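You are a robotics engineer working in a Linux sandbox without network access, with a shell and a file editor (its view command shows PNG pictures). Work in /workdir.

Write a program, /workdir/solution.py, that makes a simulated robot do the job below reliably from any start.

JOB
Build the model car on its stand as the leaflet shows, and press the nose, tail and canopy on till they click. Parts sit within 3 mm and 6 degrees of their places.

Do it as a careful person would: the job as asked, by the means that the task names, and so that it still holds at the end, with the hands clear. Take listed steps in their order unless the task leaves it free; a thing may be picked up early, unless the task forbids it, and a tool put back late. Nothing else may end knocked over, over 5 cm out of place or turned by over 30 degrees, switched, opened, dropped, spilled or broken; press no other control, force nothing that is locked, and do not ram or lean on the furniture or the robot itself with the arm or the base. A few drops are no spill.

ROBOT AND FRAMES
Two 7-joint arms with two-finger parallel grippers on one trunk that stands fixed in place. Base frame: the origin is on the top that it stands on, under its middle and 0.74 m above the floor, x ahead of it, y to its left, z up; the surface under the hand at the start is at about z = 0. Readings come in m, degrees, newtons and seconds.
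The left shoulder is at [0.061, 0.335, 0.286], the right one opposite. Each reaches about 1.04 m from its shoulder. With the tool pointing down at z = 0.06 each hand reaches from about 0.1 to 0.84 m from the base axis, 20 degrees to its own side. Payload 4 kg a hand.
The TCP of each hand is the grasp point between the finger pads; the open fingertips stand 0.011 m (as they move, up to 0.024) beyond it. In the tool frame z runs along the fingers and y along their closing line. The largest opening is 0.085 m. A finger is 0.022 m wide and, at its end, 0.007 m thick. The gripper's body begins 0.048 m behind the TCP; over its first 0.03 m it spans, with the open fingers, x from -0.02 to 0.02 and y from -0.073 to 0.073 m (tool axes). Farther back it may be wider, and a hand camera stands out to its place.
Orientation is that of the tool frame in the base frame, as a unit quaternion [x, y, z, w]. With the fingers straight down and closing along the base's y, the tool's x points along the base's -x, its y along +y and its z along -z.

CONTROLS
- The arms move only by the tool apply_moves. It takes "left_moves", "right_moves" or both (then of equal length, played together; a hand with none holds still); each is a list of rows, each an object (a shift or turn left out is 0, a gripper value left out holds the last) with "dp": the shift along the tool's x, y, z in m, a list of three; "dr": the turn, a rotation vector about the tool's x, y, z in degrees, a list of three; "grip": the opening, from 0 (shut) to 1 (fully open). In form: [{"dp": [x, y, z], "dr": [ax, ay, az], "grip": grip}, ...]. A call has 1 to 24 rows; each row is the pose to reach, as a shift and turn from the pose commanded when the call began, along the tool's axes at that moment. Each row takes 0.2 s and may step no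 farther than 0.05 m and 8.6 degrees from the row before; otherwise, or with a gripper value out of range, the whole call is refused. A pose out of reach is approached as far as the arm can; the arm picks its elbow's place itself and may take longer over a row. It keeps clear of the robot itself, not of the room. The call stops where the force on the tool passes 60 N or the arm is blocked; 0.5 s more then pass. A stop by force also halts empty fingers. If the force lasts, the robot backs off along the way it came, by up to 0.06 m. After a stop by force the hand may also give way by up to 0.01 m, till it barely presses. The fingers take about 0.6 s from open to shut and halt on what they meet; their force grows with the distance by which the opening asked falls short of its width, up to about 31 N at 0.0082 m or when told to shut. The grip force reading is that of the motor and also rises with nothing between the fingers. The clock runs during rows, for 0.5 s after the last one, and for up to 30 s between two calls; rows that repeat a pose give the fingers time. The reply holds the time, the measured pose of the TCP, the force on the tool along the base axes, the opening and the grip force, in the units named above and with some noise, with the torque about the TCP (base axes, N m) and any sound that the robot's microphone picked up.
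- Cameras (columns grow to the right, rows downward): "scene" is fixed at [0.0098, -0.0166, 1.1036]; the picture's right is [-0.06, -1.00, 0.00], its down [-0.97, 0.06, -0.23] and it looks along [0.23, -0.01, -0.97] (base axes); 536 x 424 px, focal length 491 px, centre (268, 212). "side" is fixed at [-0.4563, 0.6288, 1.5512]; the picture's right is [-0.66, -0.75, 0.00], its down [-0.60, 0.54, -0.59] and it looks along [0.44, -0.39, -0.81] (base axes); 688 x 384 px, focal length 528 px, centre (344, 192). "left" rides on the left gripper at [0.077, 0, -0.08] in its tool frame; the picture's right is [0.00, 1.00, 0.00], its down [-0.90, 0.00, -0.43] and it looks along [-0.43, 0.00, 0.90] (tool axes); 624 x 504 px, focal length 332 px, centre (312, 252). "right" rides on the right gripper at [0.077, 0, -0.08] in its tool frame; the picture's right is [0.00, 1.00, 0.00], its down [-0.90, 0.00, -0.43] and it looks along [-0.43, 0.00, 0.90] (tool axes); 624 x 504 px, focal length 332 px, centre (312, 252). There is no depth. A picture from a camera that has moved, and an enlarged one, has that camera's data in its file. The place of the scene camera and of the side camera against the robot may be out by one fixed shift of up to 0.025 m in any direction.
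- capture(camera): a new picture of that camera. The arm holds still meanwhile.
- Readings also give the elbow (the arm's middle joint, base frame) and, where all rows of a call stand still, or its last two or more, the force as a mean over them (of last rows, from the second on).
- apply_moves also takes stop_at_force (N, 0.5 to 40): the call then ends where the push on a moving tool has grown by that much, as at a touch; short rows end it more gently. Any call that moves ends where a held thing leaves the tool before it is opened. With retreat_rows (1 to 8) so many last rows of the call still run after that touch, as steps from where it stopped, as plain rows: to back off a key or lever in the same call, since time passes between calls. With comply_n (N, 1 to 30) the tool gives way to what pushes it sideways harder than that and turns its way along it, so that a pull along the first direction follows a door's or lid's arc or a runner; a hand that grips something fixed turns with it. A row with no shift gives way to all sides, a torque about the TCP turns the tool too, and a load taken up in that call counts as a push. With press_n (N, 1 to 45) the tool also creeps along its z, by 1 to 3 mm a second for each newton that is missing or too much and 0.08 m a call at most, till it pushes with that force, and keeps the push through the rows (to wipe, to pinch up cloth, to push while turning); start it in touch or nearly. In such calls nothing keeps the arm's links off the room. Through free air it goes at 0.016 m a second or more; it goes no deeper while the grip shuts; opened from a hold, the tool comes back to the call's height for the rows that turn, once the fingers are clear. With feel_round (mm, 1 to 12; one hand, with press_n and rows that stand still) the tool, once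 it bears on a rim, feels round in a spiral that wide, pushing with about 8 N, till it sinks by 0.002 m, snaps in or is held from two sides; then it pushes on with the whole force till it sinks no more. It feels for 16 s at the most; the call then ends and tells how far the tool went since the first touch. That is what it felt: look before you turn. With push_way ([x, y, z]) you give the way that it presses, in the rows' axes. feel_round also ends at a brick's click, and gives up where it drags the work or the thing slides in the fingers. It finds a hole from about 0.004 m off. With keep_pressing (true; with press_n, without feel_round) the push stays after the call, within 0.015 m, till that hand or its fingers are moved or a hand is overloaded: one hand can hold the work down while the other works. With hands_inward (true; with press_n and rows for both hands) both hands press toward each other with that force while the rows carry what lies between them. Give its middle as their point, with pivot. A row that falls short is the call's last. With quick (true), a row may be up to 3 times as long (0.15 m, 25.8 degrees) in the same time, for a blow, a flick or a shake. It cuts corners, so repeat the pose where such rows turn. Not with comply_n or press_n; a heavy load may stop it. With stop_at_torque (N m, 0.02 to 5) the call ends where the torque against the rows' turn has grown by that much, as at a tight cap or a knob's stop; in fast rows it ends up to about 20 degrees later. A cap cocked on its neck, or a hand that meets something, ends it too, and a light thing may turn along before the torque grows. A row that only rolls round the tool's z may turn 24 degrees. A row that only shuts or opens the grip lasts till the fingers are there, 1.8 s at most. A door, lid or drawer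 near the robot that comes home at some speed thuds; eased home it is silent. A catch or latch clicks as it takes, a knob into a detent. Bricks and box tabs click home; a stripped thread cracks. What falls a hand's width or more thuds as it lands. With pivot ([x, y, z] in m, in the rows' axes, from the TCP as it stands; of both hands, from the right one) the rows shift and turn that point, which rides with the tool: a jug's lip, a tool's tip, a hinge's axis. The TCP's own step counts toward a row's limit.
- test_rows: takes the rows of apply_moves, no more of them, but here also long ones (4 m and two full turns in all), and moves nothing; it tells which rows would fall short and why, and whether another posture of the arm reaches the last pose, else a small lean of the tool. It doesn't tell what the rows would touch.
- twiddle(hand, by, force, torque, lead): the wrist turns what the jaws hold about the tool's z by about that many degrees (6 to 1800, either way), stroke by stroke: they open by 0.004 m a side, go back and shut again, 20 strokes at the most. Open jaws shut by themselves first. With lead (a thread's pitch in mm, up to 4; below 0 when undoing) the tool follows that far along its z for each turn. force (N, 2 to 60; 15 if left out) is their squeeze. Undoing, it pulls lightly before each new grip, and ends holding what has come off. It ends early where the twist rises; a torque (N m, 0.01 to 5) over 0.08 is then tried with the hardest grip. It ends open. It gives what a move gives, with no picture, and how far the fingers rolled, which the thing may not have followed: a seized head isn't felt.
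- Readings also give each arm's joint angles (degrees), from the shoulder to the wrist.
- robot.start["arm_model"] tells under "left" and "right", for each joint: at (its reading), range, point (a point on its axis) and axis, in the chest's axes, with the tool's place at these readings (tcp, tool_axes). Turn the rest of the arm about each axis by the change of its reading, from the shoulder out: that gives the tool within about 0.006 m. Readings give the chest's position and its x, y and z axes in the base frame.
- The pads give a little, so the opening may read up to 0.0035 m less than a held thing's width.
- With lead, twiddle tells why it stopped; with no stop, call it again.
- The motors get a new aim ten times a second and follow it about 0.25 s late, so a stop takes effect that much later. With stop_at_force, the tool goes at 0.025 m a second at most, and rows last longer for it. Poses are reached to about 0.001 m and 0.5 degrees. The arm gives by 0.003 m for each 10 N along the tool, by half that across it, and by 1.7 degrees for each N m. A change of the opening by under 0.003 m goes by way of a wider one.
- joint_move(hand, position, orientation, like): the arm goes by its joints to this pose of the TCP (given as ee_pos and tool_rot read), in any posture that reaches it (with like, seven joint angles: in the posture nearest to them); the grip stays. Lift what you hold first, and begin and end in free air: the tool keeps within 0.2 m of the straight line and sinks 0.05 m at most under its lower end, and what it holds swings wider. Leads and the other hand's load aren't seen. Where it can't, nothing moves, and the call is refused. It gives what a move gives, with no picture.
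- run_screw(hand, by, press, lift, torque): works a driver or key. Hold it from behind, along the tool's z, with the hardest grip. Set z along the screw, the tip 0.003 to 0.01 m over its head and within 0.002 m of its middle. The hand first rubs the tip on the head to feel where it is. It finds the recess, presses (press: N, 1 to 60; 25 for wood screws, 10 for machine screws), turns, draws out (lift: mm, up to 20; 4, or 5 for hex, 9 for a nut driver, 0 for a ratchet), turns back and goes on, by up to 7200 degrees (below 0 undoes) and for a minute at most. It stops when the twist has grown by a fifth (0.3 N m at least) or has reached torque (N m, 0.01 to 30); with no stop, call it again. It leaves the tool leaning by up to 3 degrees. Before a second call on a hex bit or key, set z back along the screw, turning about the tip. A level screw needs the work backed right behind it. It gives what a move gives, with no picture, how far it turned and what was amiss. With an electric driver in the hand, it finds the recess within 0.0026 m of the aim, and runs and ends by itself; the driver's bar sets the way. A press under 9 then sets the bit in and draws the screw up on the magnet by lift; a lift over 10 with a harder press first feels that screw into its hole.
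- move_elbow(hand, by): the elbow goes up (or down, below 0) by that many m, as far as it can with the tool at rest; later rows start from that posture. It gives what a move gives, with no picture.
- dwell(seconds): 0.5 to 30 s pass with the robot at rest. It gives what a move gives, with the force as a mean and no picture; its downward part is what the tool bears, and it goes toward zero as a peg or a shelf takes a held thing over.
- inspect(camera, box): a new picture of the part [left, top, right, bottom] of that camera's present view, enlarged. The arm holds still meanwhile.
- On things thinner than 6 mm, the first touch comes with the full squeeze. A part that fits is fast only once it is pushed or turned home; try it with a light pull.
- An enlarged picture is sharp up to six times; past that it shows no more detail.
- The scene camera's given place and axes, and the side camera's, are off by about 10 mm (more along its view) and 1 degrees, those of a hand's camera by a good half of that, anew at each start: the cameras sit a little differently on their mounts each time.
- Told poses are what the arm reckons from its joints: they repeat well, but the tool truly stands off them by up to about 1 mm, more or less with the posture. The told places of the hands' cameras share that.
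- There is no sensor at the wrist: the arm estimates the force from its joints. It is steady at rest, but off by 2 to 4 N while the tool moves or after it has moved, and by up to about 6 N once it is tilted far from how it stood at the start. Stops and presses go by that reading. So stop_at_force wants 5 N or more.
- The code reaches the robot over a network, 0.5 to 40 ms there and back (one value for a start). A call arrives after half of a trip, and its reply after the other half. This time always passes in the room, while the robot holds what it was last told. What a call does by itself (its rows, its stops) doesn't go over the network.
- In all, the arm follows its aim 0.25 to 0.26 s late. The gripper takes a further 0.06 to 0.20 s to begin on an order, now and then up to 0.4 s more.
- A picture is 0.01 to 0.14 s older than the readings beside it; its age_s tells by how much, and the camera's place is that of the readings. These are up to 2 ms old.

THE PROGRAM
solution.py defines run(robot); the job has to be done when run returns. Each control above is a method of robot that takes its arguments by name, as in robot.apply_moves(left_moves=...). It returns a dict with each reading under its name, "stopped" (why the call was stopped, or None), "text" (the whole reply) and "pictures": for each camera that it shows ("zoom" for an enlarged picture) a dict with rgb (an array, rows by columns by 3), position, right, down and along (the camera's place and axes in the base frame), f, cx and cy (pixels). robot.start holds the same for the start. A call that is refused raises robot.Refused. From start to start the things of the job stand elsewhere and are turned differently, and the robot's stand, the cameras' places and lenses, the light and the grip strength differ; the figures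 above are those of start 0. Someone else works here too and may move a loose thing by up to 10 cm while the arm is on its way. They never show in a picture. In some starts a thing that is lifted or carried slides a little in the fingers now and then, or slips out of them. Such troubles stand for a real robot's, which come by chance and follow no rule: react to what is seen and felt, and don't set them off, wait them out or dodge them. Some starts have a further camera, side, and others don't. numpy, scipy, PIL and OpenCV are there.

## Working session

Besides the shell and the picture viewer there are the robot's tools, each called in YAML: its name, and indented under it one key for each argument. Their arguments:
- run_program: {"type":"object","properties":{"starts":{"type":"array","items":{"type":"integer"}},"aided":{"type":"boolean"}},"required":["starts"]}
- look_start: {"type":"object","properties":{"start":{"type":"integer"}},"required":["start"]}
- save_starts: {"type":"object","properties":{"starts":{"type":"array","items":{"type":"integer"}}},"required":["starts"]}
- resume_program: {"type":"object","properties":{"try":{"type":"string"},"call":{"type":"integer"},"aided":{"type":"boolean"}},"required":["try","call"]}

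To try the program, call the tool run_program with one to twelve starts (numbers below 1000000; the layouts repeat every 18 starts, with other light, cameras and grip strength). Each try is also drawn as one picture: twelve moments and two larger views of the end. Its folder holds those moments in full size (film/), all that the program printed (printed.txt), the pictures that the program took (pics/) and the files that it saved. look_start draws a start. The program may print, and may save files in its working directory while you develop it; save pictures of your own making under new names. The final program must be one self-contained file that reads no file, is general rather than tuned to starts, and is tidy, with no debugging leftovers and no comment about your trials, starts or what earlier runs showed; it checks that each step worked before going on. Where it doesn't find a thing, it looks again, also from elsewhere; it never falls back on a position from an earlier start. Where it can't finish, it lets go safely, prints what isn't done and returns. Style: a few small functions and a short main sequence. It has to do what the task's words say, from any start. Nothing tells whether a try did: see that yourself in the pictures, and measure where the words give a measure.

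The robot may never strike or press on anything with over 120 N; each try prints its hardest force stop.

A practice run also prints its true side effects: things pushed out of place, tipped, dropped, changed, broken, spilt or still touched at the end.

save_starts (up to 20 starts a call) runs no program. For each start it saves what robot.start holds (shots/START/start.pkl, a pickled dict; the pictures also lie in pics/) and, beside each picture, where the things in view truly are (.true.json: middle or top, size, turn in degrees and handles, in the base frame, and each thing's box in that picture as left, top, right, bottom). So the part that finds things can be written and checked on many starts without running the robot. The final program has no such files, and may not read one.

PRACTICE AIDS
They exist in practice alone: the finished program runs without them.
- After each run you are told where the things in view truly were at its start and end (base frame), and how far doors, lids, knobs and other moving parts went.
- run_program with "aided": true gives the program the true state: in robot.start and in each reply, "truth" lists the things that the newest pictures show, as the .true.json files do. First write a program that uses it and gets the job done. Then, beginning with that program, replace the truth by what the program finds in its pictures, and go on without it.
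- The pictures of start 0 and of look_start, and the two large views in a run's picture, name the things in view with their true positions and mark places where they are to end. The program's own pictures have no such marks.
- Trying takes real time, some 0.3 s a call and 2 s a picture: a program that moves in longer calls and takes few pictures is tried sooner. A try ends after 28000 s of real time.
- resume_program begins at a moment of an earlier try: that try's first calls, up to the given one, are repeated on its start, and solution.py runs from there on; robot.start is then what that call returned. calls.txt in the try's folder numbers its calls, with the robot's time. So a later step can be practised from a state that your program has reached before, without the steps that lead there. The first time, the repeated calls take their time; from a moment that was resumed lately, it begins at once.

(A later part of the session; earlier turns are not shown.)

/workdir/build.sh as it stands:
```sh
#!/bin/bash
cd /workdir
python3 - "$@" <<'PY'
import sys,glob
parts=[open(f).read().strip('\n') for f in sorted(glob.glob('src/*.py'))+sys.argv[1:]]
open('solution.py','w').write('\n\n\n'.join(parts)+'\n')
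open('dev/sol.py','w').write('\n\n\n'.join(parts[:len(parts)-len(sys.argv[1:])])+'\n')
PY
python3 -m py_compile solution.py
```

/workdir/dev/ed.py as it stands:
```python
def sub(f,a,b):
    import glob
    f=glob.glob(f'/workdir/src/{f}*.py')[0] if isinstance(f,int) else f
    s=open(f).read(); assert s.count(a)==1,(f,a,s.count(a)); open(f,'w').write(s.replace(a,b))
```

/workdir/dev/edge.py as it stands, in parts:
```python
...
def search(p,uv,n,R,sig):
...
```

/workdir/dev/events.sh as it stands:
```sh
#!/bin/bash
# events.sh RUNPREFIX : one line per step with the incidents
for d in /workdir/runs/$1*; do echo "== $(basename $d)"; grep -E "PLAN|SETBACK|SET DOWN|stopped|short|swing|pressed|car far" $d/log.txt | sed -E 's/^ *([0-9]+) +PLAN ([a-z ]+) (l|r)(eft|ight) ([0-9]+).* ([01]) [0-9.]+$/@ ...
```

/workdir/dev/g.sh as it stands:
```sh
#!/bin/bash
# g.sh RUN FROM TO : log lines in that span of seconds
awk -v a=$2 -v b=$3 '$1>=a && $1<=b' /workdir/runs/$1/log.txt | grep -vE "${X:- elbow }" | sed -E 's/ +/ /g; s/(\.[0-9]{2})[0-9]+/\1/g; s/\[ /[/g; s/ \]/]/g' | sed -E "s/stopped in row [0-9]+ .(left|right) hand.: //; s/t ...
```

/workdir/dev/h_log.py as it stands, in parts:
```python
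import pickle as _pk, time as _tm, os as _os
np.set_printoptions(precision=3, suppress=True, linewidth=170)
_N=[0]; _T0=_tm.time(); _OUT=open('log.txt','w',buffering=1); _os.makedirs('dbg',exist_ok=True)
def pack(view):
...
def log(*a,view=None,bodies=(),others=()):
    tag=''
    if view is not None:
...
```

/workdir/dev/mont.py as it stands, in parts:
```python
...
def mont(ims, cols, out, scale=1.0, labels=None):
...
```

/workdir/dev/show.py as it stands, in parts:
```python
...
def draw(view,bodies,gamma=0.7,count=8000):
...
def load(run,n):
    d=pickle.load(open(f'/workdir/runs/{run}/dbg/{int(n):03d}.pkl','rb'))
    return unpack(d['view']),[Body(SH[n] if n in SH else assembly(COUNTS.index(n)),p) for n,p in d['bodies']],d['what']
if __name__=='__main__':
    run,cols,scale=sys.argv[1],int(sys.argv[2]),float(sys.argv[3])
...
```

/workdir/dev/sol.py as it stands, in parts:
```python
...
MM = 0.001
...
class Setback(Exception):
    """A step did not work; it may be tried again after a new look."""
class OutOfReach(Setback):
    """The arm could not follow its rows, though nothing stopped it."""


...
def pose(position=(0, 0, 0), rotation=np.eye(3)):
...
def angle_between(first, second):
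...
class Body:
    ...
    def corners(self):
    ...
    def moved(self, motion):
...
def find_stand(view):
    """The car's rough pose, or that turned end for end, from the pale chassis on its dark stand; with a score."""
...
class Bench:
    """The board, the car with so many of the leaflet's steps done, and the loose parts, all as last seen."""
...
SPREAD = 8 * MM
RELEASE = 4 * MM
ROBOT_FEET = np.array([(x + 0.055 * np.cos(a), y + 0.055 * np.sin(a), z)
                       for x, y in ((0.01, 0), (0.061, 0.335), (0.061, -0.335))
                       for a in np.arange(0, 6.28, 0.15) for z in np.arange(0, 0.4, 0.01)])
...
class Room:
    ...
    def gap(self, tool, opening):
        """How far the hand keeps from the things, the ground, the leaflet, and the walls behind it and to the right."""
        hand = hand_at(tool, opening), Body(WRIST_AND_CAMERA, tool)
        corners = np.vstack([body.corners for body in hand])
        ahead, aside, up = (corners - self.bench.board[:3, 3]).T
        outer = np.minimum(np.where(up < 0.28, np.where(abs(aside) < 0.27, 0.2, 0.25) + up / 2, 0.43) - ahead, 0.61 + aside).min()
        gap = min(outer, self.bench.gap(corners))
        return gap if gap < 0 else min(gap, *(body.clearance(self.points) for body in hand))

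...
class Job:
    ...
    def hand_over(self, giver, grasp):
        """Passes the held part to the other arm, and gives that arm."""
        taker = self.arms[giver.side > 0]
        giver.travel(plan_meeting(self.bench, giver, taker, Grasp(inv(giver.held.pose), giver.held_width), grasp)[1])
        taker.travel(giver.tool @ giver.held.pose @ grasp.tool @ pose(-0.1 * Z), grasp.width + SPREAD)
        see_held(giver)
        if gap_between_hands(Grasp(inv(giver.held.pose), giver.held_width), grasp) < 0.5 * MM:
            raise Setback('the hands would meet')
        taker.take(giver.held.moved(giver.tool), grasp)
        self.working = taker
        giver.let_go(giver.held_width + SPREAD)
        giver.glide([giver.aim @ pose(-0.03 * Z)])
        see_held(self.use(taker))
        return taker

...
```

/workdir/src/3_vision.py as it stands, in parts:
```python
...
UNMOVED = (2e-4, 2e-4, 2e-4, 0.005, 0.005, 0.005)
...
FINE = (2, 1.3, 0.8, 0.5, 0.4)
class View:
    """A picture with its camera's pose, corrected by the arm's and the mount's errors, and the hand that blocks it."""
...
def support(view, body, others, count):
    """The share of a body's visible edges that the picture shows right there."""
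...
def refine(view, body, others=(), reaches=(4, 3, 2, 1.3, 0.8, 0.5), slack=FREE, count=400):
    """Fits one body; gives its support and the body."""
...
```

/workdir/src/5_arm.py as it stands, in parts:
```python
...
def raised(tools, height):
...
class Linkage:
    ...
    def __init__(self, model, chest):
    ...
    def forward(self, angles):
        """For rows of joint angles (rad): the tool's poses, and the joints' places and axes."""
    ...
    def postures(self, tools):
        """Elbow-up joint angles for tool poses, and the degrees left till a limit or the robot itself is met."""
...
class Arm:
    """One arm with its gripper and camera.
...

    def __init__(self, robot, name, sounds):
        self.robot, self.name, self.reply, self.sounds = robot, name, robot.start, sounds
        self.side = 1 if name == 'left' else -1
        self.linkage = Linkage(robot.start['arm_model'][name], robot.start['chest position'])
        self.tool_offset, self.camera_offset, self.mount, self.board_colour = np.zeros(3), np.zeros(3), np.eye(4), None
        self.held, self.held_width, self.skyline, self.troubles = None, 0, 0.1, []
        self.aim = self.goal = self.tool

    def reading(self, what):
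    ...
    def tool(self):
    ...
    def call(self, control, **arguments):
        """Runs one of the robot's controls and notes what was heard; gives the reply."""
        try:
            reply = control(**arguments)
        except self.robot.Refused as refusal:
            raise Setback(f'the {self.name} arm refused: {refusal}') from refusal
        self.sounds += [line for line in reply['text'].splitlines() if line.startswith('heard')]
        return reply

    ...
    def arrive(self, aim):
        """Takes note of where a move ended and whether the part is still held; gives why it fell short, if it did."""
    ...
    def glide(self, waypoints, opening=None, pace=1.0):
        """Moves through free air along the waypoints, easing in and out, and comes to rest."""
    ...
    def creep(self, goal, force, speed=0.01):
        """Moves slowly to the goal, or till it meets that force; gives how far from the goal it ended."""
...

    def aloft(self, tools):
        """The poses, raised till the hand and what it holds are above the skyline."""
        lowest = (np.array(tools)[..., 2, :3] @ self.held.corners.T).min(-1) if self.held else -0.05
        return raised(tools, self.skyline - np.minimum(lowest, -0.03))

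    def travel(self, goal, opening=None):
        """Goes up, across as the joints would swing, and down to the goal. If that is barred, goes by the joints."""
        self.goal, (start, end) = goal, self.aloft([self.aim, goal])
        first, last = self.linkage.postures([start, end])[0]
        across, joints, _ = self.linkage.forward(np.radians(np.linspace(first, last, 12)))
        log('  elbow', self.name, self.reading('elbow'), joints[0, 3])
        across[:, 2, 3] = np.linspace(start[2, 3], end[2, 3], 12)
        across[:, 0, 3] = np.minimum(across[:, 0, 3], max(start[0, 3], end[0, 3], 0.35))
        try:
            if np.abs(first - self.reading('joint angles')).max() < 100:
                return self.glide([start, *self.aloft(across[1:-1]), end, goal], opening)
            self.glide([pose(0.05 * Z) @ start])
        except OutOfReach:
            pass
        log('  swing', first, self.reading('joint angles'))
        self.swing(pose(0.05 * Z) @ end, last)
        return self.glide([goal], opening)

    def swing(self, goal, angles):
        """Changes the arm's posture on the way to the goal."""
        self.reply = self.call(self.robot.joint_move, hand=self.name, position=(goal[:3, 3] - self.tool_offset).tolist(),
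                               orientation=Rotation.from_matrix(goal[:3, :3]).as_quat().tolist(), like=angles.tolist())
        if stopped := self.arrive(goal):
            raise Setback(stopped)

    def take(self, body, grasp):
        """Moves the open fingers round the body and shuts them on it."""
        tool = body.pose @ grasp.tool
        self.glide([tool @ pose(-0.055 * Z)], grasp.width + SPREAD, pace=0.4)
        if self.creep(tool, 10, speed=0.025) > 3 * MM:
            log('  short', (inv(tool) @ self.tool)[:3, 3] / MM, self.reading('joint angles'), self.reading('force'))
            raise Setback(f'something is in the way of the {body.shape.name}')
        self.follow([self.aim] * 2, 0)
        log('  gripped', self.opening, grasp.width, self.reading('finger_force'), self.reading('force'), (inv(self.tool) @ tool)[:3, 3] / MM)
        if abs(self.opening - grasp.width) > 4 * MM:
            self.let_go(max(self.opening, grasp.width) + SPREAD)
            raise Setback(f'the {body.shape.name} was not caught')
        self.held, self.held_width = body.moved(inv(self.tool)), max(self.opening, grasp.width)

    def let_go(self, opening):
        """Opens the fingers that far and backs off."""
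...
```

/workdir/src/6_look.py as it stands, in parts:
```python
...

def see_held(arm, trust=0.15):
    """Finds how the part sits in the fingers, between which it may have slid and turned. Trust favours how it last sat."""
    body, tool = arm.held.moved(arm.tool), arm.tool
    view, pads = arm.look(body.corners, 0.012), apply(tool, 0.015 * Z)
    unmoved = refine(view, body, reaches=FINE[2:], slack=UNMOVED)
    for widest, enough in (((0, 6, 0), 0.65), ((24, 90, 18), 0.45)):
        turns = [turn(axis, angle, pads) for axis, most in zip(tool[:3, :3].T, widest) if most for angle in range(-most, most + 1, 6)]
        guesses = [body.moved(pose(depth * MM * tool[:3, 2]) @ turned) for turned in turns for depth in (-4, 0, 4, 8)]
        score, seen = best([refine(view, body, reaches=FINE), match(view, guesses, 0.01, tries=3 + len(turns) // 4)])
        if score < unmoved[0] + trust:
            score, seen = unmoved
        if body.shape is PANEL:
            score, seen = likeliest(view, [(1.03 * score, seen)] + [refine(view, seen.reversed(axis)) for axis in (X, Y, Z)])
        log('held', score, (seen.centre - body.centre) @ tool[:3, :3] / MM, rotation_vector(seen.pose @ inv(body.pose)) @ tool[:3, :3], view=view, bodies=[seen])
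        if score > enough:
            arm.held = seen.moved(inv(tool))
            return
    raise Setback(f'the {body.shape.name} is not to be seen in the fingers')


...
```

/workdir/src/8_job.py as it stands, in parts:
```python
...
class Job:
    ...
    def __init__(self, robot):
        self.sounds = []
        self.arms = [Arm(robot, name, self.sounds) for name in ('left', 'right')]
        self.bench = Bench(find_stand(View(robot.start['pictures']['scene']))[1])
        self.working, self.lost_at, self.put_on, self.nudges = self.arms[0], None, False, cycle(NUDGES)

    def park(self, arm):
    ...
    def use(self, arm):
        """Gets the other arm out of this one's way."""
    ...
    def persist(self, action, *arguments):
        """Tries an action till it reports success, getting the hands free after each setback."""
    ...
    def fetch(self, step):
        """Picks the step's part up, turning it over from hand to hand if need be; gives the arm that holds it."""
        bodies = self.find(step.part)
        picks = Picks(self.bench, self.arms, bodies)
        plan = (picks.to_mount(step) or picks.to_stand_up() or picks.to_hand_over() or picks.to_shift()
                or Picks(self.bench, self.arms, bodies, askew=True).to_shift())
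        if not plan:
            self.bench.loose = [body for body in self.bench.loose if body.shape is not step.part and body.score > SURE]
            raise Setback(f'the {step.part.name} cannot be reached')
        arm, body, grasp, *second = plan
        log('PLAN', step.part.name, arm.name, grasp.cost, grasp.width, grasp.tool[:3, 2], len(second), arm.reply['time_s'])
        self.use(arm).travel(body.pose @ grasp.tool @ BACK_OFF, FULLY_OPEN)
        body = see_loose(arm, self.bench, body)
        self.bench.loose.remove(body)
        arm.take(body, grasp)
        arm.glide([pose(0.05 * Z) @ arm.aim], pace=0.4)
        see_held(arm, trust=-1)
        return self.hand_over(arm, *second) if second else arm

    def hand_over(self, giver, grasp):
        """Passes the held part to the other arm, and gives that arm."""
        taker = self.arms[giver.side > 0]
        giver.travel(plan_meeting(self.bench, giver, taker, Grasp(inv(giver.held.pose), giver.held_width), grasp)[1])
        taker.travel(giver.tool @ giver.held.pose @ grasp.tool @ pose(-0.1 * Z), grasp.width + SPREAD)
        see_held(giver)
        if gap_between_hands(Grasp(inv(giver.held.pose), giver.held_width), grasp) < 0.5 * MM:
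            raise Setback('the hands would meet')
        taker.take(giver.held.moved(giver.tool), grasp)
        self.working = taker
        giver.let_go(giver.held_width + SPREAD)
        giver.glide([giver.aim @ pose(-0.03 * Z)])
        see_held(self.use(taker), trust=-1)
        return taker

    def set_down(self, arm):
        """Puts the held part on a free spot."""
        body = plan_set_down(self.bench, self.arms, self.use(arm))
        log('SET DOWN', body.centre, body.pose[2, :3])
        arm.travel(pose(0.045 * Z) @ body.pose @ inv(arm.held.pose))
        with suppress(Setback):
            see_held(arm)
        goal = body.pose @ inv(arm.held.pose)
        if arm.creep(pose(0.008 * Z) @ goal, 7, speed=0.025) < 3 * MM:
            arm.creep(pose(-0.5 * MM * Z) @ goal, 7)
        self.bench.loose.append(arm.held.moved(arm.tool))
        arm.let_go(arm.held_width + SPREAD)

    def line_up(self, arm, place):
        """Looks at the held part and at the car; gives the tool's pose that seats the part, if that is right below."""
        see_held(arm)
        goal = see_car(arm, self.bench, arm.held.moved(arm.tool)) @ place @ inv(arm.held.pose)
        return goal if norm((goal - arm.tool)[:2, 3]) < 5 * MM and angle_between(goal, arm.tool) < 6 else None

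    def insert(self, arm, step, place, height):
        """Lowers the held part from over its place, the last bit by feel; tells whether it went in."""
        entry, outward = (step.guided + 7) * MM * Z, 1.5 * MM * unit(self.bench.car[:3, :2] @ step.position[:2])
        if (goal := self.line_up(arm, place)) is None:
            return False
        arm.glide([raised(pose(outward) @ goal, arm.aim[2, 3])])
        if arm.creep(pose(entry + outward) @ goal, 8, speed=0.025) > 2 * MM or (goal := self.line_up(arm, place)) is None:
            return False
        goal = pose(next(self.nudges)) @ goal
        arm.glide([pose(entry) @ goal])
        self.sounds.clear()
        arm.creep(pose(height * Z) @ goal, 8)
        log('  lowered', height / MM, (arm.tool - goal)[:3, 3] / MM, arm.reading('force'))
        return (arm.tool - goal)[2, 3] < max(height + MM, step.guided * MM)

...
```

```bash
cd /workdir/dev && cat > t_heldre.py <<'E'
from show import *
from multiprocessing import Pool
import re
TIGHT=(2e-4,2e-4,2e-4,0.005,0.005,0.005)
def one(run):
    R=os.path.basename(run); prev=None; out=[]; k=0
    for l in open(run+'/log.txt'):
        if 'gripped' in l: prev=None; k=0
        m=re.search(r'\[(\d{3})\] held ([\d.]+)',l)
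        if not m: continue
        v,(b,),_=load(R,m[1]); tool=v.blockers[0].pose; k+=1
        if prev is not None:
            p=prev.moved(tool); s,t=refine(v,p,reaches=FINE[2:],slack=TIGHT); d=abs(t.corners-b.corners).max()/MM
            f=support(v,b,(),600)
            if d>0.9 and f-s<0.22: out.append('%s %s #%d %-5s %.2f %.2f %s %.1f'%(R[2:].replace('_start','/'),m[1],k,b.shape.name[:5],f,s,' '.join(map(str,((b.centre-t.centre)@tool[:3,:3]/MM).round(1))),angle_between(b.pose,t.pose)))
        prev=b.moved(inv(tool))
    return out
if __name__=='__main__':
    for o in Pool(2).map(one,sorted(glob.glob('/workdir/runs/'+sys.argv[1]))): print(*o,sep='\n',end='\n' if o else '')
E
OMP_NUM_THREADS=1 python3 t_heldre.py '01[45]*'
```

```text
4/14 095 #3 side  0.86 0.71 0.7 0.0 -0.9 0.9
4/15 036 #3 wheel 0.72 0.76 -0.8 0.0 0.9 0.6
4/15 101 #3 side  0.93 0.77 0.3 -0.0 -0.6 0.6
4/7 088 #3 dashb 0.78 0.76 0.1 -0.7 -0.1 2.1
4/7 096 #3 side  0.89 0.81 0.5 -0.1 -0.6 0.6
4/7 104 #2 side  0.90 0.72 -0.1 0.0 1.2 1.6
4/7 106 #3 side  0.91 0.86 0.1 -0.1 -1.0 1.4
5/1 091 #3 dashb 0.78 0.72 2.8 0.7 -3.3 2.3
5/1 093 #4 dashb 0.73 0.74 -1.8 -0.3 1.8 3.3
5/1 095 #5 dashb 0.84 0.70 2.4 0.5 -2.5 4.0
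5/1 097 #6 dashb 0.76 0.77 -3.5 -0.8 4.1 3.1
5/1 099 #7 dashb 0.79 0.70 2.6 0.1 -3.2 2.0
5/1 101 #8 dashb 0.75 0.67 -2.7 -0.3 3.2 2.1
5/1 103 #9 dashb 0.81 0.75 2.6 0.6 -3.1 2.1
5/1 105 #10 dashb 0.75 0.74 -1.7 -0.2 1.7 2.5
5/1 120 #3 side  0.90 0.76 0.6 -0.1 -0.9 0.6
5/11 079 #2 seat  0.83 0.70 -0.0 1.1 2.6 7.1
5/11 091 #2 dashb 0.85 0.70 0.7 0.2 -0.9 0.6
5/11 135 #2 canop 0.38 0.37 -2.6 3.1 4.4 40.1
5/15 087 #3 dashb 0.81 0.82 0.8 0.3 -0.9 0.8
5/4 108 #2 side  0.88 0.69 -1.0 0.0 0.5 0.1
5/4 124 #2 side  0.99 0.96 -0.1 -0.1 0.1 180.0
5/4 180 #3 canop 0.60 0.57 -0.8 0.6 1.9 0.4
5/5 095 #2 dashb 0.85 0.80 -0.3 0.3 0.3 2.7
5/5 097 #3 dashb 0.77 0.77 0.2 -0.2 -0.3 2.5
```

```bash
cd /workdir && PYTHONPATH=dev python3 - <<'E'
from ed import sub
sub(6,"def see_held(arm, trust=0.15):","def see_held(arm, trust=0.0):")
sub(6,"    unmoved = refine(view, body, reaches=FINE[2:], slack=UNMOVED)\n","    unmoved_score, unmoved = refine(view, body, reaches=FINE[2:], slack=UNMOVED)\n")
sub(6,'''        if score < unmoved[0] + trust:
            score, seen = unmoved
''','''        if trust and score < unmoved_score + trust:
            seen = unmoved
''')
sub(8,"see_held(arm, trust=-1)","see_held(arm)")
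sub(8,"see_held(self.use(taker), trust=-1)","see_held(self.use(taker))")
sub(8,'''    def line_up(self, arm, place):
        """Looks at the held part and at the car; gives the tool's pose that seats the part, if that is right below."""
        see_held(arm)
''','''    def line_up(self, arm, place, trust):
        """Looks at the held part and at the car; gives the tool's pose that seats the part, if that is right below."""
        see_held(arm, trust)
''')
sub(8,"        if (goal := self.line_up(arm, place)) is None:","        if (goal := self.line_up(arm, place, 0)) is None:")
sub(8,"or (goal := self.line_up(arm, place)) is None:","or (goal := self.line_up(arm, place, 0.15)) is None:")

# travel
sub(5,'''    def aloft(self, tools):
        """The poses, raised till the hand and what it holds are above the skyline."""
        lowest = (np.array(tools)[..., 2, :3] @ self.held.corners.T).min(-1) if self.held else -0.05
        return raised(tools, self.skyline - np.minimum(lowest, -0.03))
''','''    def aloft(self, tools, spare=0.0):
        """The poses, raised till the hand and what it holds are that far above the skyline."""
        lowest = (np.array(tools)[..., 2, :3] @ self.held.corners.T).min(-1) if self.held else -0.05
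        return raised(tools, self.skyline + spare - np.minimum(lowest, -0.03))
''')
s=open('src/5_arm.py').read()
a=s.index('    def travel(self'); b=s.index('    def take(self')
s=s[:a]+'''    def travel(self, goal, opening=None):
        """Goes up, across and down to the goal: by rows, or by the joints to untangle the arm or keep its elbow off the wall."""
        self.goal, (start, end) = goal, self.aloft([self.aim, goal])
        first, last = self.linkage.postures([start, end])[0]
        across, joints, _ = self.linkage.forward(np.radians(np.linspace(first, last, 12)))
        log('  elbow', self.name, self.reading('elbow'), joints[0, 3])
        across[:, 2, 3] = np.linspace(start[2, 3], end[2, 3], 12)
        across[:, 0, 3] = np.minimum(across[:, 0, 3], max(start[0, 3], end[0, 3], 0.35))
        ways = [lambda: self.glide([start, *self.aloft(across[1:-1]), end, goal], opening), lambda: self.swing(goal, last, opening)]
        tangled, elbows = np.abs(first - self.reading('joint angles')).max() > 100, joints[:, 3, 1]
        if tangled or elbows[-1] < min(self.wall + 0.23, elbows[0] - 0.02):
            ways.reverse()
        try:
            ways[0]()
        except OutOfReach:
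            ways[1]()

    def swing(self, goal, angles, opening):
        """Goes to the goal from above, taking on the posture nearest to these joint angles."""
        log('  swing', angles, self.reading('joint angles'))
        start, end = self.aloft([self.aim, goal], 0.05)
        with suppress(OutOfReach):
            self.glide([start])
        self.reply = self.call(self.robot.joint_move, hand=self.name, position=(end[:3, 3] - self.tool_offset).tolist(),
                               orientation=Rotation.from_matrix(end[:3, :3]).as_quat().tolist(), like=angles.tolist())
        if stopped := self.arrive(end):
            raise Setback(stopped)
        self.glide([goal], opening)

'''+s[b:]
open('src/5_arm.py','w').write(s)
sub(5,"            raise Setback(f'the {self.name} arm refused: {refusal}') from refusal","            log('  refused', refusal)\n            raise OutOfReach(f'the {self.name} arm refused: {refusal}') from refusal")
sub(5,'''    def __init__(self, robot, name, sounds):
        self.robot, self.name, self.reply, self.sounds = robot, name, robot.start, sounds
''','''    def __init__(self, robot, name, sounds, wall):
        self.robot, self.name, self.reply, self.sounds, self.wall = robot, name, robot.start, sounds, wall
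''')
sub(1,'"""The arm could not follow its rows, though nothing stopped it."""','"""The arm could not make a move, though nothing stopped it."""')
sub(8,'''        self.sounds = []
        self.arms = [Arm(robot, name, self.sounds) for name in ('left', 'right')]
        self.bench = Bench(find_stand(View(robot.start['pictures']['scene']))[1])
''','''        self.bench, self.sounds = Bench(find_stand(View(robot.start['pictures']['scene']))[1]), []
        self.arms = [Arm(robot, name, self.sounds, self.bench.board[1, 3] - TO_WALL) for name in ('left', 'right')]
''')
sub(7,"RELEASE = 4 * MM\n","RELEASE = 4 * MM\nTO_WALL = 0.645\n")
sub(7,"0.61 + aside).min()","TO_WALL - 0.035 + aside).min()")
E
grep -n "def take" -A16 src/5_arm.py | head -5; grep -h -B3 -A1 "was not caught\|in the way" runs/01[345]*/log.txt | grep -v elbow | sed -E 's/ +/ /g' | cut -c1-150 | head -40
```

```text
196:    def take(self, body, grasp):
197-        """Moves the open fingers round the body and shuts them on it."""
198-        tool = body.pose @ grasp.tool
199-        self.glide([tool @ pose(-0.055 * Z)], grasp.width + SPREAD, pace=0.4)
200-        if self.creep(tool, 10, speed=0.025) > 3 * MM:
 222 [061] before pick 0.835 [-0.99 -1.969 -0. ] [-0. -0. -0.004]
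 225 stopped right stopped in row 11 (right hand): the force on the tool changed by as much as was asked; the commanded pose now lies on the row's lin
 225 short [-0.689 -0.405 -9.502] [ 77.2 68.5 27. 42.3 -39.6 65. -121.6] [ 0.8 -0.1 0.7]
 225 SETBACK something is in the way of the cabin floor
 232 [062] survey [0.305 0.384 0. ] None
--
 676 [142] before pick 0.899 [0.305 1. 2.674] [-6.848 -5.847 0.784]
 680 gripped 0.0 0.024 17.5 [-3.6 -3.8 6.6] [ 0.958 -1.977 3.193]
 684 SETBACK the rear wing was not caught
--
 1376 [206] before pick 0.854 [ 0.939 -0.087 0. ] [-0. 0. -0.035]
 1380 gripped 0.0 0.014 26.9 [ 0.2 0.5 -0.2] [ 0.059 -0.483 0.27 ]
 1383 SETBACK the dashboard was not caught
--
 260 [050] before pick 0.919 [0.251 0.431 0. ] [-0. 0. -0.003]
 265 gripped 0.0 0.036 17.6 [ 0.1 -1.9 6.5] [-0.456 -0.306 2.314]
 271 SETBACK the battery block was not caught
--
 298 [051] before pick 0.826 [0.636 0.249 0. ] [ 0. -0. -0.021]
 303 gripped 0.0 0.036 28.8 [-0.4 2.8 6.4] [1.411 1.063 4.157]
 306 SETBACK the battery block was not caught
--
 328 [064] before pick 0.71 [ 0.17 1.17 -1.071] [-5.468 -3.131 -0.37 ]
 333 gripped 0.0 0.036 31.0 [-3.1 -0.2 8.3] [-0.428 1.34 3.087]
 337 SETBACK the battery block was not caught
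```

```bash
cd /workdir && PYTHONPATH=dev python3 - <<'E'
from ed import sub
sub(8,'''            self.park(arm)
        return True


def run''','''            self.park(arm)
        return True

    def empty_hands(self):
        """Lowers what is still held onto whatever lies below it, and lets go."""
        for arm in self.arms:
            if arm.held:
                with suppress(Setback):
                    arm.creep(pose(-arm.held.moved(arm.tool).corners[:, 2].min() * Z) @ arm.aim, 7, speed=0.025)
                    arm.let_go(arm.held_width + SPREAD)


def run''')
sub(8,'''    with suppress(Setback):
        job.persist(job.leave)
''','''    with suppress(Setback):
        job.persist(job.leave)
    job.empty_hands()
''')
E
./build.sh dev/h_log.py && cd dev && cat > t_held2.py <<'E'
from show import *
import time
class A:
    def __init__(s,v,b): s.v=v; s.tool=v.blockers[0].pose; s.held=b.moved(inv(s.tool))
    def look(s,*a): return s.v
sol.log=lambda *a,**k: print(*a)
v,(b,),_=load('015_start11',134)
v0,(b0,),_=load('015_start11',133)
tool=v.blockers[0].pose
prior=b0.moved(pose(0.05*Z))
a=A(v,prior); t=time.time()
try: see_held(a)
except Setback as e: print(e)
print(time.time()-t)
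mont([draw(v0,[b0]),draw(v,[prior]),draw(v,[a.held.moved(a.tool)])],3,'/workdir/v/a.png',0.75,['before','prior','seen'])
E
OMP_NUM_THREADS=1 python3 t_held2.py
```

```text
held 0.8819444444444444 [1.41  1.824 3.365] [-4.336 -0.871  2.571]
0.3447105884552002
```

View /workdir/v/a.png

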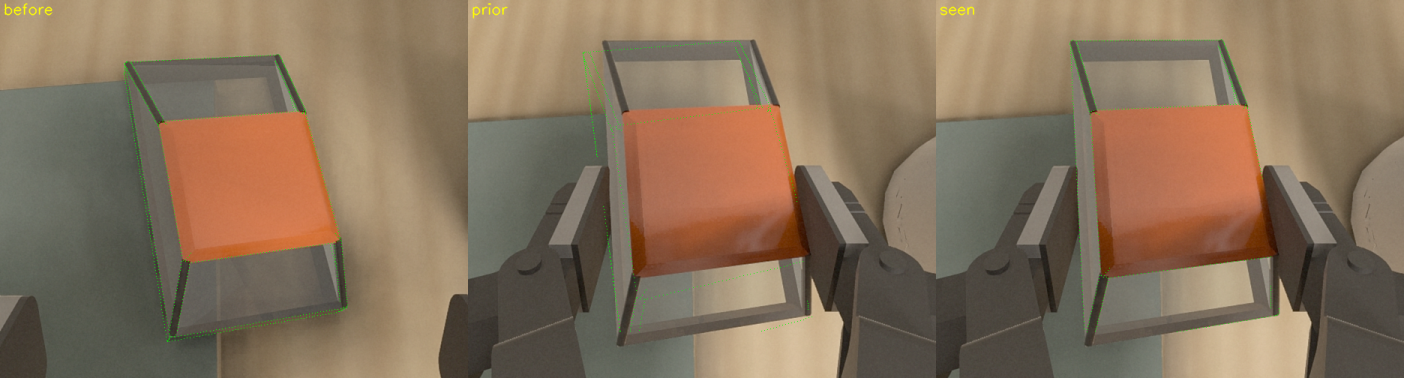

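```bash
cd /workdir && rm -rf src_016 && cp -r src src_016; df -h /workdir | tail -1
```

```text
/dev/vda        252G  5.7G   76G   7% /
```

run_program:
  starts: [8,11,20,19,22,33]

```text
start 8: the program ran to its end; ended at 934 s after 497 calls; force stops 0; side effects: none; picture: runs/016_start8/film.png
truly, at the start (base frame, m): wheel set middle [0.408, 0.342, 0.03], turned 77.0 degrees; model seat middle [0.35, -0.105, 0.027], turned -108.0 degrees; side panel middle [0.384, 0.076, 0.03], turned -31.0 degrees; wheel set middle [0.091, 0.2, 0.018], turned 125.0 degrees; model seat middle [0.416, -0.061, 0.027], turned 145.0 degrees; side panel middle [0.105, 0.024, 0.018], turned -80.0 degrees; battery block middle [0.383, 0.202, 0.017], turned 66.0 degrees; cabin floor middle [0.261, 0.239, 0.02], turned -23.0 degrees; dashboard middle [0.276, 0.366, 0.018], turned -173.0 degrees; rear wing middle [0.387, -0.342, 0.021], turned -175.0 degrees; car nose middle [0.279, -0.23, 0.03], turned -1.0 degrees; car tail middle [0.37, -0.255, 0.033], turned -90.0 degrees; canopy middle [0.286, -0.449, 0.026], turned 153.0 degrees; car leaflet middle [0.563, -0.037, 0.133], turned -89.0 degrees; orange t-shirt middle [0.565, -0.402, 0.044], its own corners (two of the hem, then the upper outer ends) [[0.471, -0.41, 0.003], [0.576, -0.383, 0.002], [0.484, -0.531, 0.012], [0.496, -0.342, 0.001]], the middle of its top edge [0.675, -0.434, 0.004], 12% lying open; green t-shirt middle [0.576, 0.329, 0.046], its own corners (two of the hem, then the upper outer ends) [[0.675, 0.287, 0.002], [0.643, 0.305, 0.002], [0.673, 0.369, 0.031], [0.672, 0.355, 0.004]], the middle of its top edge [0.518, 0.351, 0.079], 13% lying open
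truly, at the end (base frame, m): wheel set middle [0.255, -0.117, 0.046], turned 90.0 degrees; model seat middle [0.266, -0.031, 0.073], turned -90.0 degrees; side panel middle [0.293, -0.045, 0.058], turned 90.0 degrees; wheel set middle [0.256, 0.027, 0.046], turned 90.0 degrees; model seat middle [0.243, -0.031, 0.073], turned -89.0 degrees; side panel middle [0.217, -0.045, 0.058], turned -90.0 degrees; battery block middle [0.255, -0.045, 0.045], turned 89.0 degrees; cabin floor middle [0.255, -0.045, 0.058], turned -90.0 degrees; dashboard middle [0.255, -0.075, 0.068], turned -89.0 degrees; rear wing middle [0.256, 0.049, 0.084], turned 90.0 degrees; car nose middle [0.255, -0.124, 0.058], turned -90.0 degrees; car tail middle [0.255, 0.034, 0.061], turned -90.0 degrees; canopy middle [0.255, -0.045, 0.083], turned -91.0 degrees; green t-shirt middle [0.576, 0.329, 0.046], its own corners (two of the hem, then the upper outer ends) [[0.675, 0.287, 0.002], [0.643, 0.305, 0.002], [0.673, 0.369, 0.031], [0.672, 0.355, 0.004]], the middle of its top edge [0.518, 0.35, 0.079], 13% lying open; orange t-shirt middle [0.565, -0.402, 0.044], its own corners (two of the hem, then the upper outer ends) [[0.471, -0.41, 0.003], [0.576, -0.383, 0.002], [0.484, -0.531, 0.012], [0.496, -0.342, 0.001]], the middle of its top edge [0.675, -0.434, 0.004], 12% lying open
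The car is built.

start 11: the program ran to its end; ended at 847 s after 471 calls; force stops 0; side effects: none; picture: runs/016_start11/film.png
truly, at the start (base frame, m): wheel set middle [0.452, 0.183, 0.03], turned 68.0 degrees; model seat middle [0.214, 0.433, 0.009], turned -172.0 degrees; side panel middle [0.219, 0.175, 0.03], turned -176.0 degrees; wheel set middle [0.44, 0.258, 0.03], turned 95.0 degrees; model seat middle [0.21, -0.025, 0.027], turned 148.0 degrees; side panel middle [0.432, -0.103, 0.03], turned -30.0 degrees; battery block middle [0.339, 0.317, 0.017], turned 117.0 degrees; cabin floor middle [0.38, 0.456, 0.008], turned 96.0 degrees; dashboard middle [0.201, 0.357, 0.022], turned -34.0 degrees; rear wing middle [0.464, -0.33, 0.021], turned -113.0 degrees; car nose middle [0.16, -0.177, 0.025], turned -49.0 degrees; car tail middle [0.344, -0.328, 0.033], turned 75.0 degrees; canopy middle [0.187, -0.345, 0.025], turned -80.0 degrees; car leaflet middle [0.62, 0.005, 0.133], turned -90.0 degrees; chassis stand middle [0.305, 0.005, 0.04], turned -90.0 degrees; coupe board middle [0.345, 0.005, 0.008], turned -90.0 degrees
truly, at the end (base frame, m): wheel set middle [0.306, -0.067, 0.046], turned -90.0 degrees; model seat middle [0.293, 0.018, 0.073], turned -90.0 degrees; side panel middle [0.267, 0.005, 0.058], turned -90.0 degrees; wheel set middle [0.305, 0.077, 0.046], turned -90.0 degrees; model seat middle [0.316, 0.019, 0.073], turned -93.0 degrees; side panel middle [0.343, 0.005, 0.058], turned 90.0 degrees; battery block middle [0.305, 0.005, 0.045], turned 90.0 degrees; cabin floor middle [0.305, 0.005, 0.058], turned -90.0 degrees; dashboard middle [0.305, -0.025, 0.068], turned -90.0 degrees; rear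 wing middle [0.305, 0.099, 0.084], turned -90.0 degrees; car nose middle [0.305, -0.074, 0.058], turned -90.0 degrees; car tail middle [0.305, 0.084, 0.061], turned -90.0 degrees; canopy middle [0.305, 0.005, 0.083], turned -90.0 degrees; orange t-shirt middle [0.615, -0.352, 0.044], its own corners (two of the hem, then the upper outer ends) [[0.521, -0.36, 0.003], [0.626, -0.333, 0.002], [0.534, -0.481, 0.012], [0.546, -0.292, 0.001]], the middle of its top edge [0.725, -0.384, 0.004], 12% lying open; green t-shirt middle [0.626, 0.379, 0.046], its own corners (two of the hem, then the upper outer ends) [[0.725, 0.337, 0.002], [0.693, 0.355, 0.002], [0.723, 0.419, 0.031], [0.722, 0.405, 0.004]], the middle of its top edge [0.568, 0.401, 0.079], 13% lying open
The car is built.

start 20: the program ran to its end; ended at 862 s after 471 calls; force stops 0; side effects: none; picture: runs/016_start20/film.png
truly, at the start (base frame, m): wheel set middle [0.428, 0.521, 0.024], turned -165.0 degrees; model seat middle [0.478, 0.384, 0.027], turned 168.0 degrees; side panel middle [0.472, 0.156, 0.03], turned 76.0 degrees; wheel set middle [0.301, 0.402, 0.03], turned 6.0 degrees; model seat middle [0.166, 0.288, 0.014], turned 13.0 degrees; side panel middle [0.167, 0.001, 0.018], turned 106.0 degrees; battery block middle [0.327, 0.549, 0.005], turned 128.0 degrees; cabin floor middle [0.153, 0.404, 0.008], turned 103.0 degrees; dashboard middle [0.164, 0.183, 0.01], turned -93.0 degrees; rear wing middle [0.332, -0.21, 0.021], turned -160.0 degrees; car nose middle [0.227, -0.123, 0.03], turned 178.0 degrees; car tail middle [0.454, -0.151, 0.033], turned 39.0 degrees; canopy middle [0.208, -0.236, 0.027], turned 162.0 degrees; chassis stand middle [0.305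, 0.105, 0.04], turned -90.0 degrees; coupe board middle [0.345, 0.105, 0.008], turned -90.0 degrees; car leaflet middle [0.627, 0.113, 0.133], turned -89.0 degrees
truly, at the end (base frame, m): wheel set middle [0.306, 0.034, 0.046], turned -90.0 degrees; model seat middle [0.316, 0.119, 0.073], turned -90.0 degrees; side panel middle [0.343, 0.106, 0.058], turned 90.0 degrees; wheel set middle [0.305, 0.178, 0.046], turned -90.0 degrees; model seat middle [0.294, 0.12, 0.073], turned -90.0 degrees; side panel middle [0.267, 0.105, 0.058], turned -90.0 degrees; battery block middle [0.305, 0.106, 0.045], turned 90.0 degrees; cabin floor middle [0.305, 0.106, 0.058], turned -90.0 degrees; dashboard middle [0.305, 0.076, 0.068], turned -90.0 degrees; rear wing middle [0.305, 0.199, 0.084], turned -90.0 degrees; car nose middle [0.305, 0.027, 0.058], turned -90.0 degrees; car tail middle [0.305, 0.185, 0.061], turned -90.0 degrees; canopy middle [0.305, 0.106, 0.083], turned -90.0 degrees; green t-shirt middle [0.627, 0.479, 0.046], its own corners (two of the hem, then the upper outer ends) [[0.725, 0.436, 0.002], [0.693, 0.455, 0.002], [0.724, 0.519, 0.031], [0.723, 0.505, 0.004]], the middle of its top edge [0.568, 0.5, 0.079], 13% lying open; orange t-shirt middle [0.615, -0.252, 0.044], its own corners (two of the hem, then the upper outer ends) [[0.521, -0.26, 0.003], [0.625, -0.233, 0.002], [0.534, -0.381, 0.012], [0.546, -0.193, 0.001]], the middle of its top edge [0.725, -0.284, 0.004], 12% lying open
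The car is built.

start 19: the program ran to its end; ended at 52 s after 47 calls; force stops 0; side effects: none; picture: runs/016_start19/film.png
truly, at the start (base frame, m): wheel set middle [0.425, 0.311, 0.029], turned -90.0 degrees; model seat middle [0.414, 0.232, 0.027], turned -123.0 degrees; side panel middle [0.362, -0.194, 0.03], turned 0.0 degrees; wheel set middle [0.288, 0.47, 0.018], turned 62.0 degrees; model seat middle [0.377, 0.387, 0.015], turned 167.0 degrees; side panel middle [0.436, -0.024, 0.03], turned 163.0 degrees; battery block middle [0.451, 0.373, 0.012], turned 57.0 degrees; cabin floor middle [0.431, 0.122, 0.02], turned -170.0 degrees; dashboard middle [0.327, 0.203, 0.022], turned 14.0 degrees; rear wing middle [0.41, -0.348, 0.021], turned -170.0 degrees; car nose middle [0.176, -0.135, 0.026], turned 19.0 degrees; car tail middle [0.183, -0.281, 0.029], turned 178.0 degrees; canopy middle [0.214, -0.419, 0.025], turned 84.0 degrees; green t-shirt middle [0.626, 0.329, 0.046], its own corners (two of the hem, then the upper outer ends) [[0.725, 0.287, 0.002], [0.693, 0.305, 0.002], [0.723, 0.369, 0.031], [0.722, 0.355, 0.004]], the middle of its top edge [0.568, 0.351, 0.079], 13% lying open; car leaflet middle [0.634, -0.008, 0.133], turned -90.0 degrees; chassis stand middle [0.305, -0.045, 0.04], turned -90.0 degrees
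truly, at the end (base frame, m): wheel set middle [0.425, 0.311, 0.029], turned -90.0 degrees; model seat middle [0.414, 0.232, 0.027], turned -123.0 degrees; side panel middle [0.362, -0.194, 0.03], turned 0.0 degrees; wheel set middle [0.288, 0.47, 0.018], turned 62.0 degrees; model seat middle [0.377, 0.387, 0.015], turned 167.0 degrees; side panel middle [0.436, -0.024, 0.03], turned 163.0 degrees; battery block middle [0.451, 0.373, 0.012], turned 57.0 degrees; cabin floor middle [0.431, 0.122, 0.02], turned -170.0 degrees; dashboard middle [0.327, 0.203, 0.022], turned 14.0 degrees; rear wing middle [0.41, -0.348, 0.021], turned -170.0 degrees; car nose middle [0.176, -0.135, 0.026], turned 19.0 degrees; car tail middle [0.183, -0.281, 0.029], turned 178.0 degrees; canopy middle [0.214, -0.419, 0.025], turned 84.0 degrees; chassis stand middle [0.305, -0.045, 0.04], turned -90.0 degrees; coupe board middle [0.345, -0.045, 0.008], turned -90.0 degrees; clay billet middle [0.63, 0.945, 0.05], turned -90.0 degrees
Stopped: the right arm refused: it found no way there; nothing moved. Not mounted: wheel set, wheel set, battery block, cabin floor, seat, seat, dashboard, side panel, side panel, nose, tail, canopy, rear wing.

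start 22: the program ran to its end; ended at 959 s after 521 calls; force stops 0; side effects: none; picture: runs/016_start22/film.png
truly, at the start (base frame, m): wheel set middle [0.419, 0.253, 0.018], turned -38.0 degrees; model seat middle [0.4, 0.006, 0.027], turned 109.0 degrees; side panel middle [0.322, -0.01, 0.03], turned -19.0 degrees; wheel set middle [0.205, -0.098, 0.03], turned -177.0 degrees; model seat middle [0.32, 0.119, 0.027], turned 146.0 degrees; side panel middle [0.162, -0.406, 0.024], turned 45.0 degrees; battery block middle [0.116, -0.098, 0.005], turned -49.0 degrees; cabin floor middle [0.26, 0.215, 0.018], turned 109.0 degrees; dashboard middle [0.341, 0.2, 0.022], turned 171.0 degrees; rear wing middle [0.444, -0.252, 0.021], turned 103.0 degrees; car nose middle [0.443, -0.578, 0.03], turned -174.0 degrees; car tail middle [0.389, -0.454, 0.033], turned -90.0 degrees; canopy middle [0.28, -0.403, 0.027], turned -120.0 degrees; green t-shirt middle [0.626, 0.179, 0.046], its own corners (two of the hem, then the upper outer ends) [[0.725, 0.137, 0.002], [0.693, 0.155, 0.002], [0.723, 0.219, 0.031], [0.722, 0.205, 0.004]], the middle of its top edge [0.568, 0.201, 0.079], 13% lying open; car leaflet middle [0.629, -0.202, 0.133], turned -91.0 degrees; orange t-shirt middle [0.615, -0.552, 0.044], its own corners (two of the hem, then the upper outer ends) [[0.521, -0.56, 0.003], [0.626, -0.533, 0.002], [0.534, -0.681, 0.012], [0.546, -0.492, 0.001]], the middle of its top edge [0.725, -0.584, 0.004], 12% lying open
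truly, at the end (base frame, m): wheel set middle [0.305, -0.122, 0.046], turned -90.0 degrees; model seat middle [0.318, -0.181, 0.073], turned -90.0 degrees; side panel middle [0.343, -0.194, 0.058], turned 90.0 degrees; wheel set middle [0.306, -0.266, 0.046], turned 90.0 degrees; model seat middle [0.295, -0.181, 0.073], turned -90.0 degrees; side panel middle [0.267, -0.194, 0.058], turned -90.0 degrees; battery block middle [0.306, -0.194, 0.045], turned -90.0 degrees; cabin floor middle [0.306, -0.194, 0.058], turned -90.0 degrees; dashboard middle [0.306, -0.223, 0.068], turned -90.0 degrees; rear wing middle [0.305, -0.1, 0.084], turned -90.0 degrees; car nose middle [0.305, -0.273, 0.058], turned -90.0 degrees; car tail middle [0.305, -0.115, 0.061], turned -90.0 degrees; canopy middle [0.305, -0.194, 0.083], turned -90.0 degrees; green t-shirt middle [0.626, 0.179, 0.046], its own corners (two of the hem, then the upper outer ends) [[0.725, 0.137, 0.002], [0.693, 0.155, 0.002], [0.723, 0.219, 0.031], [0.722, 0.205, 0.004]], the middle of its top edge [0.568, 0.201, 0.079], 13% lying open; orange t-shirt middle [0.615, -0.552, 0.044], its own corners (two of the hem, then the upper outer ends) [[0.521, -0.56, 0.003], [0.626, -0.533, 0.002], [0.534, -0.681, 0.012], [0.546, -0.492, 0.001]], the middle of its top edge [0.725, -0.584, 0.004], 12% lying open
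The car is built.

start 33: the program ran to its end; ended at 729 s after 401 calls; force stops 0; side effects: none; picture: runs/016_start33/film.png
truly, at the start (base frame, m): wheel set middle [0.398, 0.421, 0.024], turned -168.0 degrees; model seat middle [0.208, -0.143, 0.027], turned -140.0 degrees; side panel middle [0.449, 0.191, 0.03], turned 110.0 degrees; wheel set middle [0.135, 0.253, 0.018], turned 94.0 degrees; model seat middle [0.388, 0.167, 0.027], turned -90.0 degrees; side panel middle [0.476, -0.029, 0.03], turned -117.0 degrees; battery block middle [0.198, 0.188, 0.017], turned 87.0 degrees; cabin floor middle [0.32, 0.325, 0.02], turned -90.0 degrees; dashboard middle [0.252, 0.374, 0.022], turned 15.0 degrees; rear wing middle [0.491, -0.389, 0.016], turned 180.0 degrees; car nose middle [0.162, -0.034, 0.024], turned -129.0 degrees; car tail middle [0.457, -0.263, 0.033], turned 48.0 degrees; canopy middle [0.263, -0.253, 0.027], turned 88.0 degrees; green t-shirt middle [0.627, 0.379, 0.046], its own corners (two of the hem, then the upper outer ends) [[0.725, 0.336, 0.002], [0.693, 0.355, 0.002], [0.724, 0.419, 0.031], [0.723, 0.405, 0.004]], the middle of its top edge [0.568, 0.4, 0.079], 13% lying open; car leaflet middle [0.627, 0.019, 0.133], turned -90.0 degrees; chassis stand middle [0.305, 0.005, 0.04], turned -90.0 degrees
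truly, at the end (base frame, m): wheel set middle [0.305, -0.067, 0.046], turned 90.0 degrees; model seat middle [0.317, 0.019, 0.073], turned -90.0 degrees; side panel middle [0.267, 0.006, 0.058], turned -90.0 degrees; wheel set middle [0.305, 0.078, 0.046], turned 90.0 degrees; model seat middle [0.294, 0.019, 0.073], turned -91.0 degrees; side panel middle [0.343, 0.006, 0.058], turned 90.0 degrees; battery block middle [0.305, 0.006, 0.045], turned 90.0 degrees; cabin floor middle [0.305, 0.006, 0.058], turned -90.0 degrees; dashboard middle [0.305, -0.024, 0.068], turned -91.0 degrees; rear wing middle [0.305, 0.099, 0.084], turned 90.0 degrees; car nose middle [0.305, -0.073, 0.058], turned -90.0 degrees; car tail middle [0.305, 0.085, 0.061], turned -90.0 degrees; canopy middle [0.305, 0.006, 0.083], turned -90.0 degrees; orange t-shirt middle [0.615, -0.352, 0.044], its own corners (two of the hem, then the upper outer ends) [[0.521, -0.36, 0.003], [0.625, -0.333, 0.002], [0.534, -0.481, 0.012], [0.546, -0.293, 0.001]], the middle of its top edge [0.725, -0.384, 0.004], 12% lying open; green t-shirt middle [0.627, 0.379, 0.046], its own corners (two of the hem, then the upper outer ends) [[0.725, 0.336, 0.002], [0.693, 0.355, 0.002], [0.724, 0.419, 0.031], [0.723, 0.405, 0.004]], the middle of its top edge [0.568, 0.4, 0.079], 13% lying open
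The car is built.
```

```bash
cd /workdir; X=zzz W=170 dev/g.sh 016_start19 0 60 | head -24; for s in 8 11 20 22 33; do dev/events.sh 016_start$s | cut -c1-900; done
```

```text
 0 elbow left [0.19 0.46 0.65] [0.15 0.32 0.69]
 4 elbow right [0.20 -0.33 0.68] [0.16 -0.28 0.68]
 7 stopped right out of reach [0.4 -0.6 -2.2] [0.23 0.32 0.25]
 7 short right [0. 0. 0.] [75.1 66.9 -2. 1.9 1.9 111.1 -59.4] [0.4 -0.6 -2.2]
 7 swing [79.68 67.57 0. 4.05 0.00 108.38 -79.68] [75.1 66.9 -2. 1.9 1.9 111.1 -59.4]
 8 refused it found no way there; nothing moved
 8 SETBACK the right arm refused: it found no way there; nothing moved
 8 elbow right [0.16 0.04 0.45] [0.16 0.04 0.45]
 9 stopped right out of reach [-0.3 -0.4 -1.6] [0.19 0.34 0.25]
 9 short right [0. 0. 0.] [78.4 67.6 -10.5 1.7 10.2 110.4 -75.4] [-0.3 -0.4 -1.6]
 9 swing [79.68 67.57 0. 4.05 0.00 108.38 -79.68] [78.4 67.6 -10.5 1.7 10.2 110.4 -75.4]
 10 refused it found no way there; nothing moved
 10 SETBACK the right arm refused: it found no way there; nothing moved
 10 elbow right [0.14 0.04 0.44] [0.14 0.04 0.45]
 11 stopped right out of reach [0.1 1.4 -1.1] [0.18 0.34 0.24]
 11 short right [0. 0. 0.] [79. 67.9 -10.2 1.1 10.4 110.7 -76.7] [0.1 1.4 -1.1]
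 11 swing [79.68 67.57 0. 4.05 0.00 108.38 -79.68] [79. 67.9 -10.2 1.1 10.4 110.7 -76.7]
 12 refused it found no way there; nothing moved
 12 SETBACK the right arm refused: it found no way there; nothing moved
 12 elbow right [0.13 0.05 0.44] [0.13 0.04 0.45]
 12 stopped right out of reach [1.3 0.3 -1.1] [0.18 0.34 0.25]
 12 short right [0. 0. 0.] [79.2 67.6 -9.2 1.6 9.2 110.2 -78.3] [1.3 0.3 -1.1]
 12 swing [79.68 67.57 0. 4.05 0.00 108.38 -79.68] [79.2 67.6 -9.2 1.6 9.2 110.2 -78.3]
 13 refused it found no way there; nothing moved
== 016_start8
@175 wheel set l1|@202 wheel set l3|@230 battery block l2|@264 cabin floor r2|@294 seat r0|@320 seat r0|@351 dashboard l5|@389 side panel r1|SETBACK the side panel does not sit in its place|@429 side panel l3|SETBACK the side panel lies otherwise|@444 side panel r1|SETBACK the side panel lies otherwise|SETBACK the side panel cannot be reached|@507 side panel l4|@552 side panel r3|SETBACK the side panel lies otherwise|@569 side panel l4|down|@613 side panel l1|@647 nose r4|the held thing left the t|SETBACK the nose slipped out of the fingers|@677 nose l6|p-1.5|@739 tail r0|swing|p-0.5|@794 canopy r1|[155] car far 0.455 [-0.272 -0.154 0.008] [ 0. 0. -0.12]|p-0.2|@856 rear wing r1|touch|touch|touch|touch|SETBACK the rear wing does not go into its place|down|@941 rear wing l1|p-0.9|
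== 016_start11
@165 wheel set l1|the held thing left the t|SETBACK the wheel set slipped out of the fingers|@183 wheel set l1|@210 wheel set l1|@247 battery block l2|@273 cabin floor l2|the held thing left the t|SETBACK the cabin floor slipped out of the fingers|@291 cabin floor l2|SETBACK the cabin floor was not caught|@308 cabin floor r2|@338 seat l2|p-2.1|@387 seat l3|down|the held thing left the t|SETBACK the seat slipped out of the fingers|@408 seat l6|down|@427 seat l2|down|@451 seat l0|@484 dashboard l3|@522 side panel r1|@554 side panel r1|@592 nose l6|p-1.0|@645 tail r0|p-0.5|@709 canopy l8|down|swing|@744 canopy r1|swing|p-0.3|@794 rear wing r1|
== 016_start20
swing|@161 wheel set l1|@197 wheel set l1|@229 battery block l2|@259 cabin floor l9|down|@281 cabin floor l1|@310 seat l7|SETBACK the seat was not caught|@325 seat l7|the held thing left the t|SETBACK the seat slipped out of the fingers|@343 seat l2|@382 seat l4 h1|@439 dashboard r5|@471 side panel l1|swing|@511 side panel r1|the held thing left the t|SETBACK the side panel slipped out of the fingers|@546 side panel r3 h1|swing|down|@597 side panel l1|@630 nose l3|p-2.2|@687 tail r0|p-0.9|@750 canopy l1|swing|p-0.6|@804 rear wing r1|p-1.1|swing|
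== 016_start22
@152 wheel set r2|@188 wheel set l1|@216 battery block l2|@247 cabin floor r2|@284 seat r0|@311 seat r0|@340 dashboard r0|touch|@386 side panel r1|the held thing left the t|SETBACK the side panel slipped out of the fingers|@416 side panel l4|the held thing left the t|SETBACK the side panel slipped out of the fingers|@453 side panel l2 h1|down|@513 side panel r1|p-0.7|@561 side panel r4 h1|SETBACK the side panel lies otherwise|@573 side panel r4 h1|down|@631 side panel r3|p-0.7|@695 nose r6|p-1.3|@751 tail r0|p-0.5|@800 canopy r8|[154] car far 0.416 [ 0.549 -0.016 0.002] [-0. 0. 0.096]|touch|p2.50|SETBACK the canopy does not sit in its place|@895 canopy r1|swing|p-0.3|@953 rear wing r1|p-0.3|
== 016_start33
@162 wheel set l1|@191 wheel set l3|@217 battery block r2|@252 cabin floor l2|@287 seat r0|@321 seat l0|@353 dashboard l1|SETBACK the dashboard was not caught|@369 dashboard l1|@406 side panel l1|@443 side panel l1|@511 nose l3|p-2.0|@569 tail r0|p-0.2|@626 canopy l1|p-0.4|@681 rear wing r2|swing|p-0.5|
```

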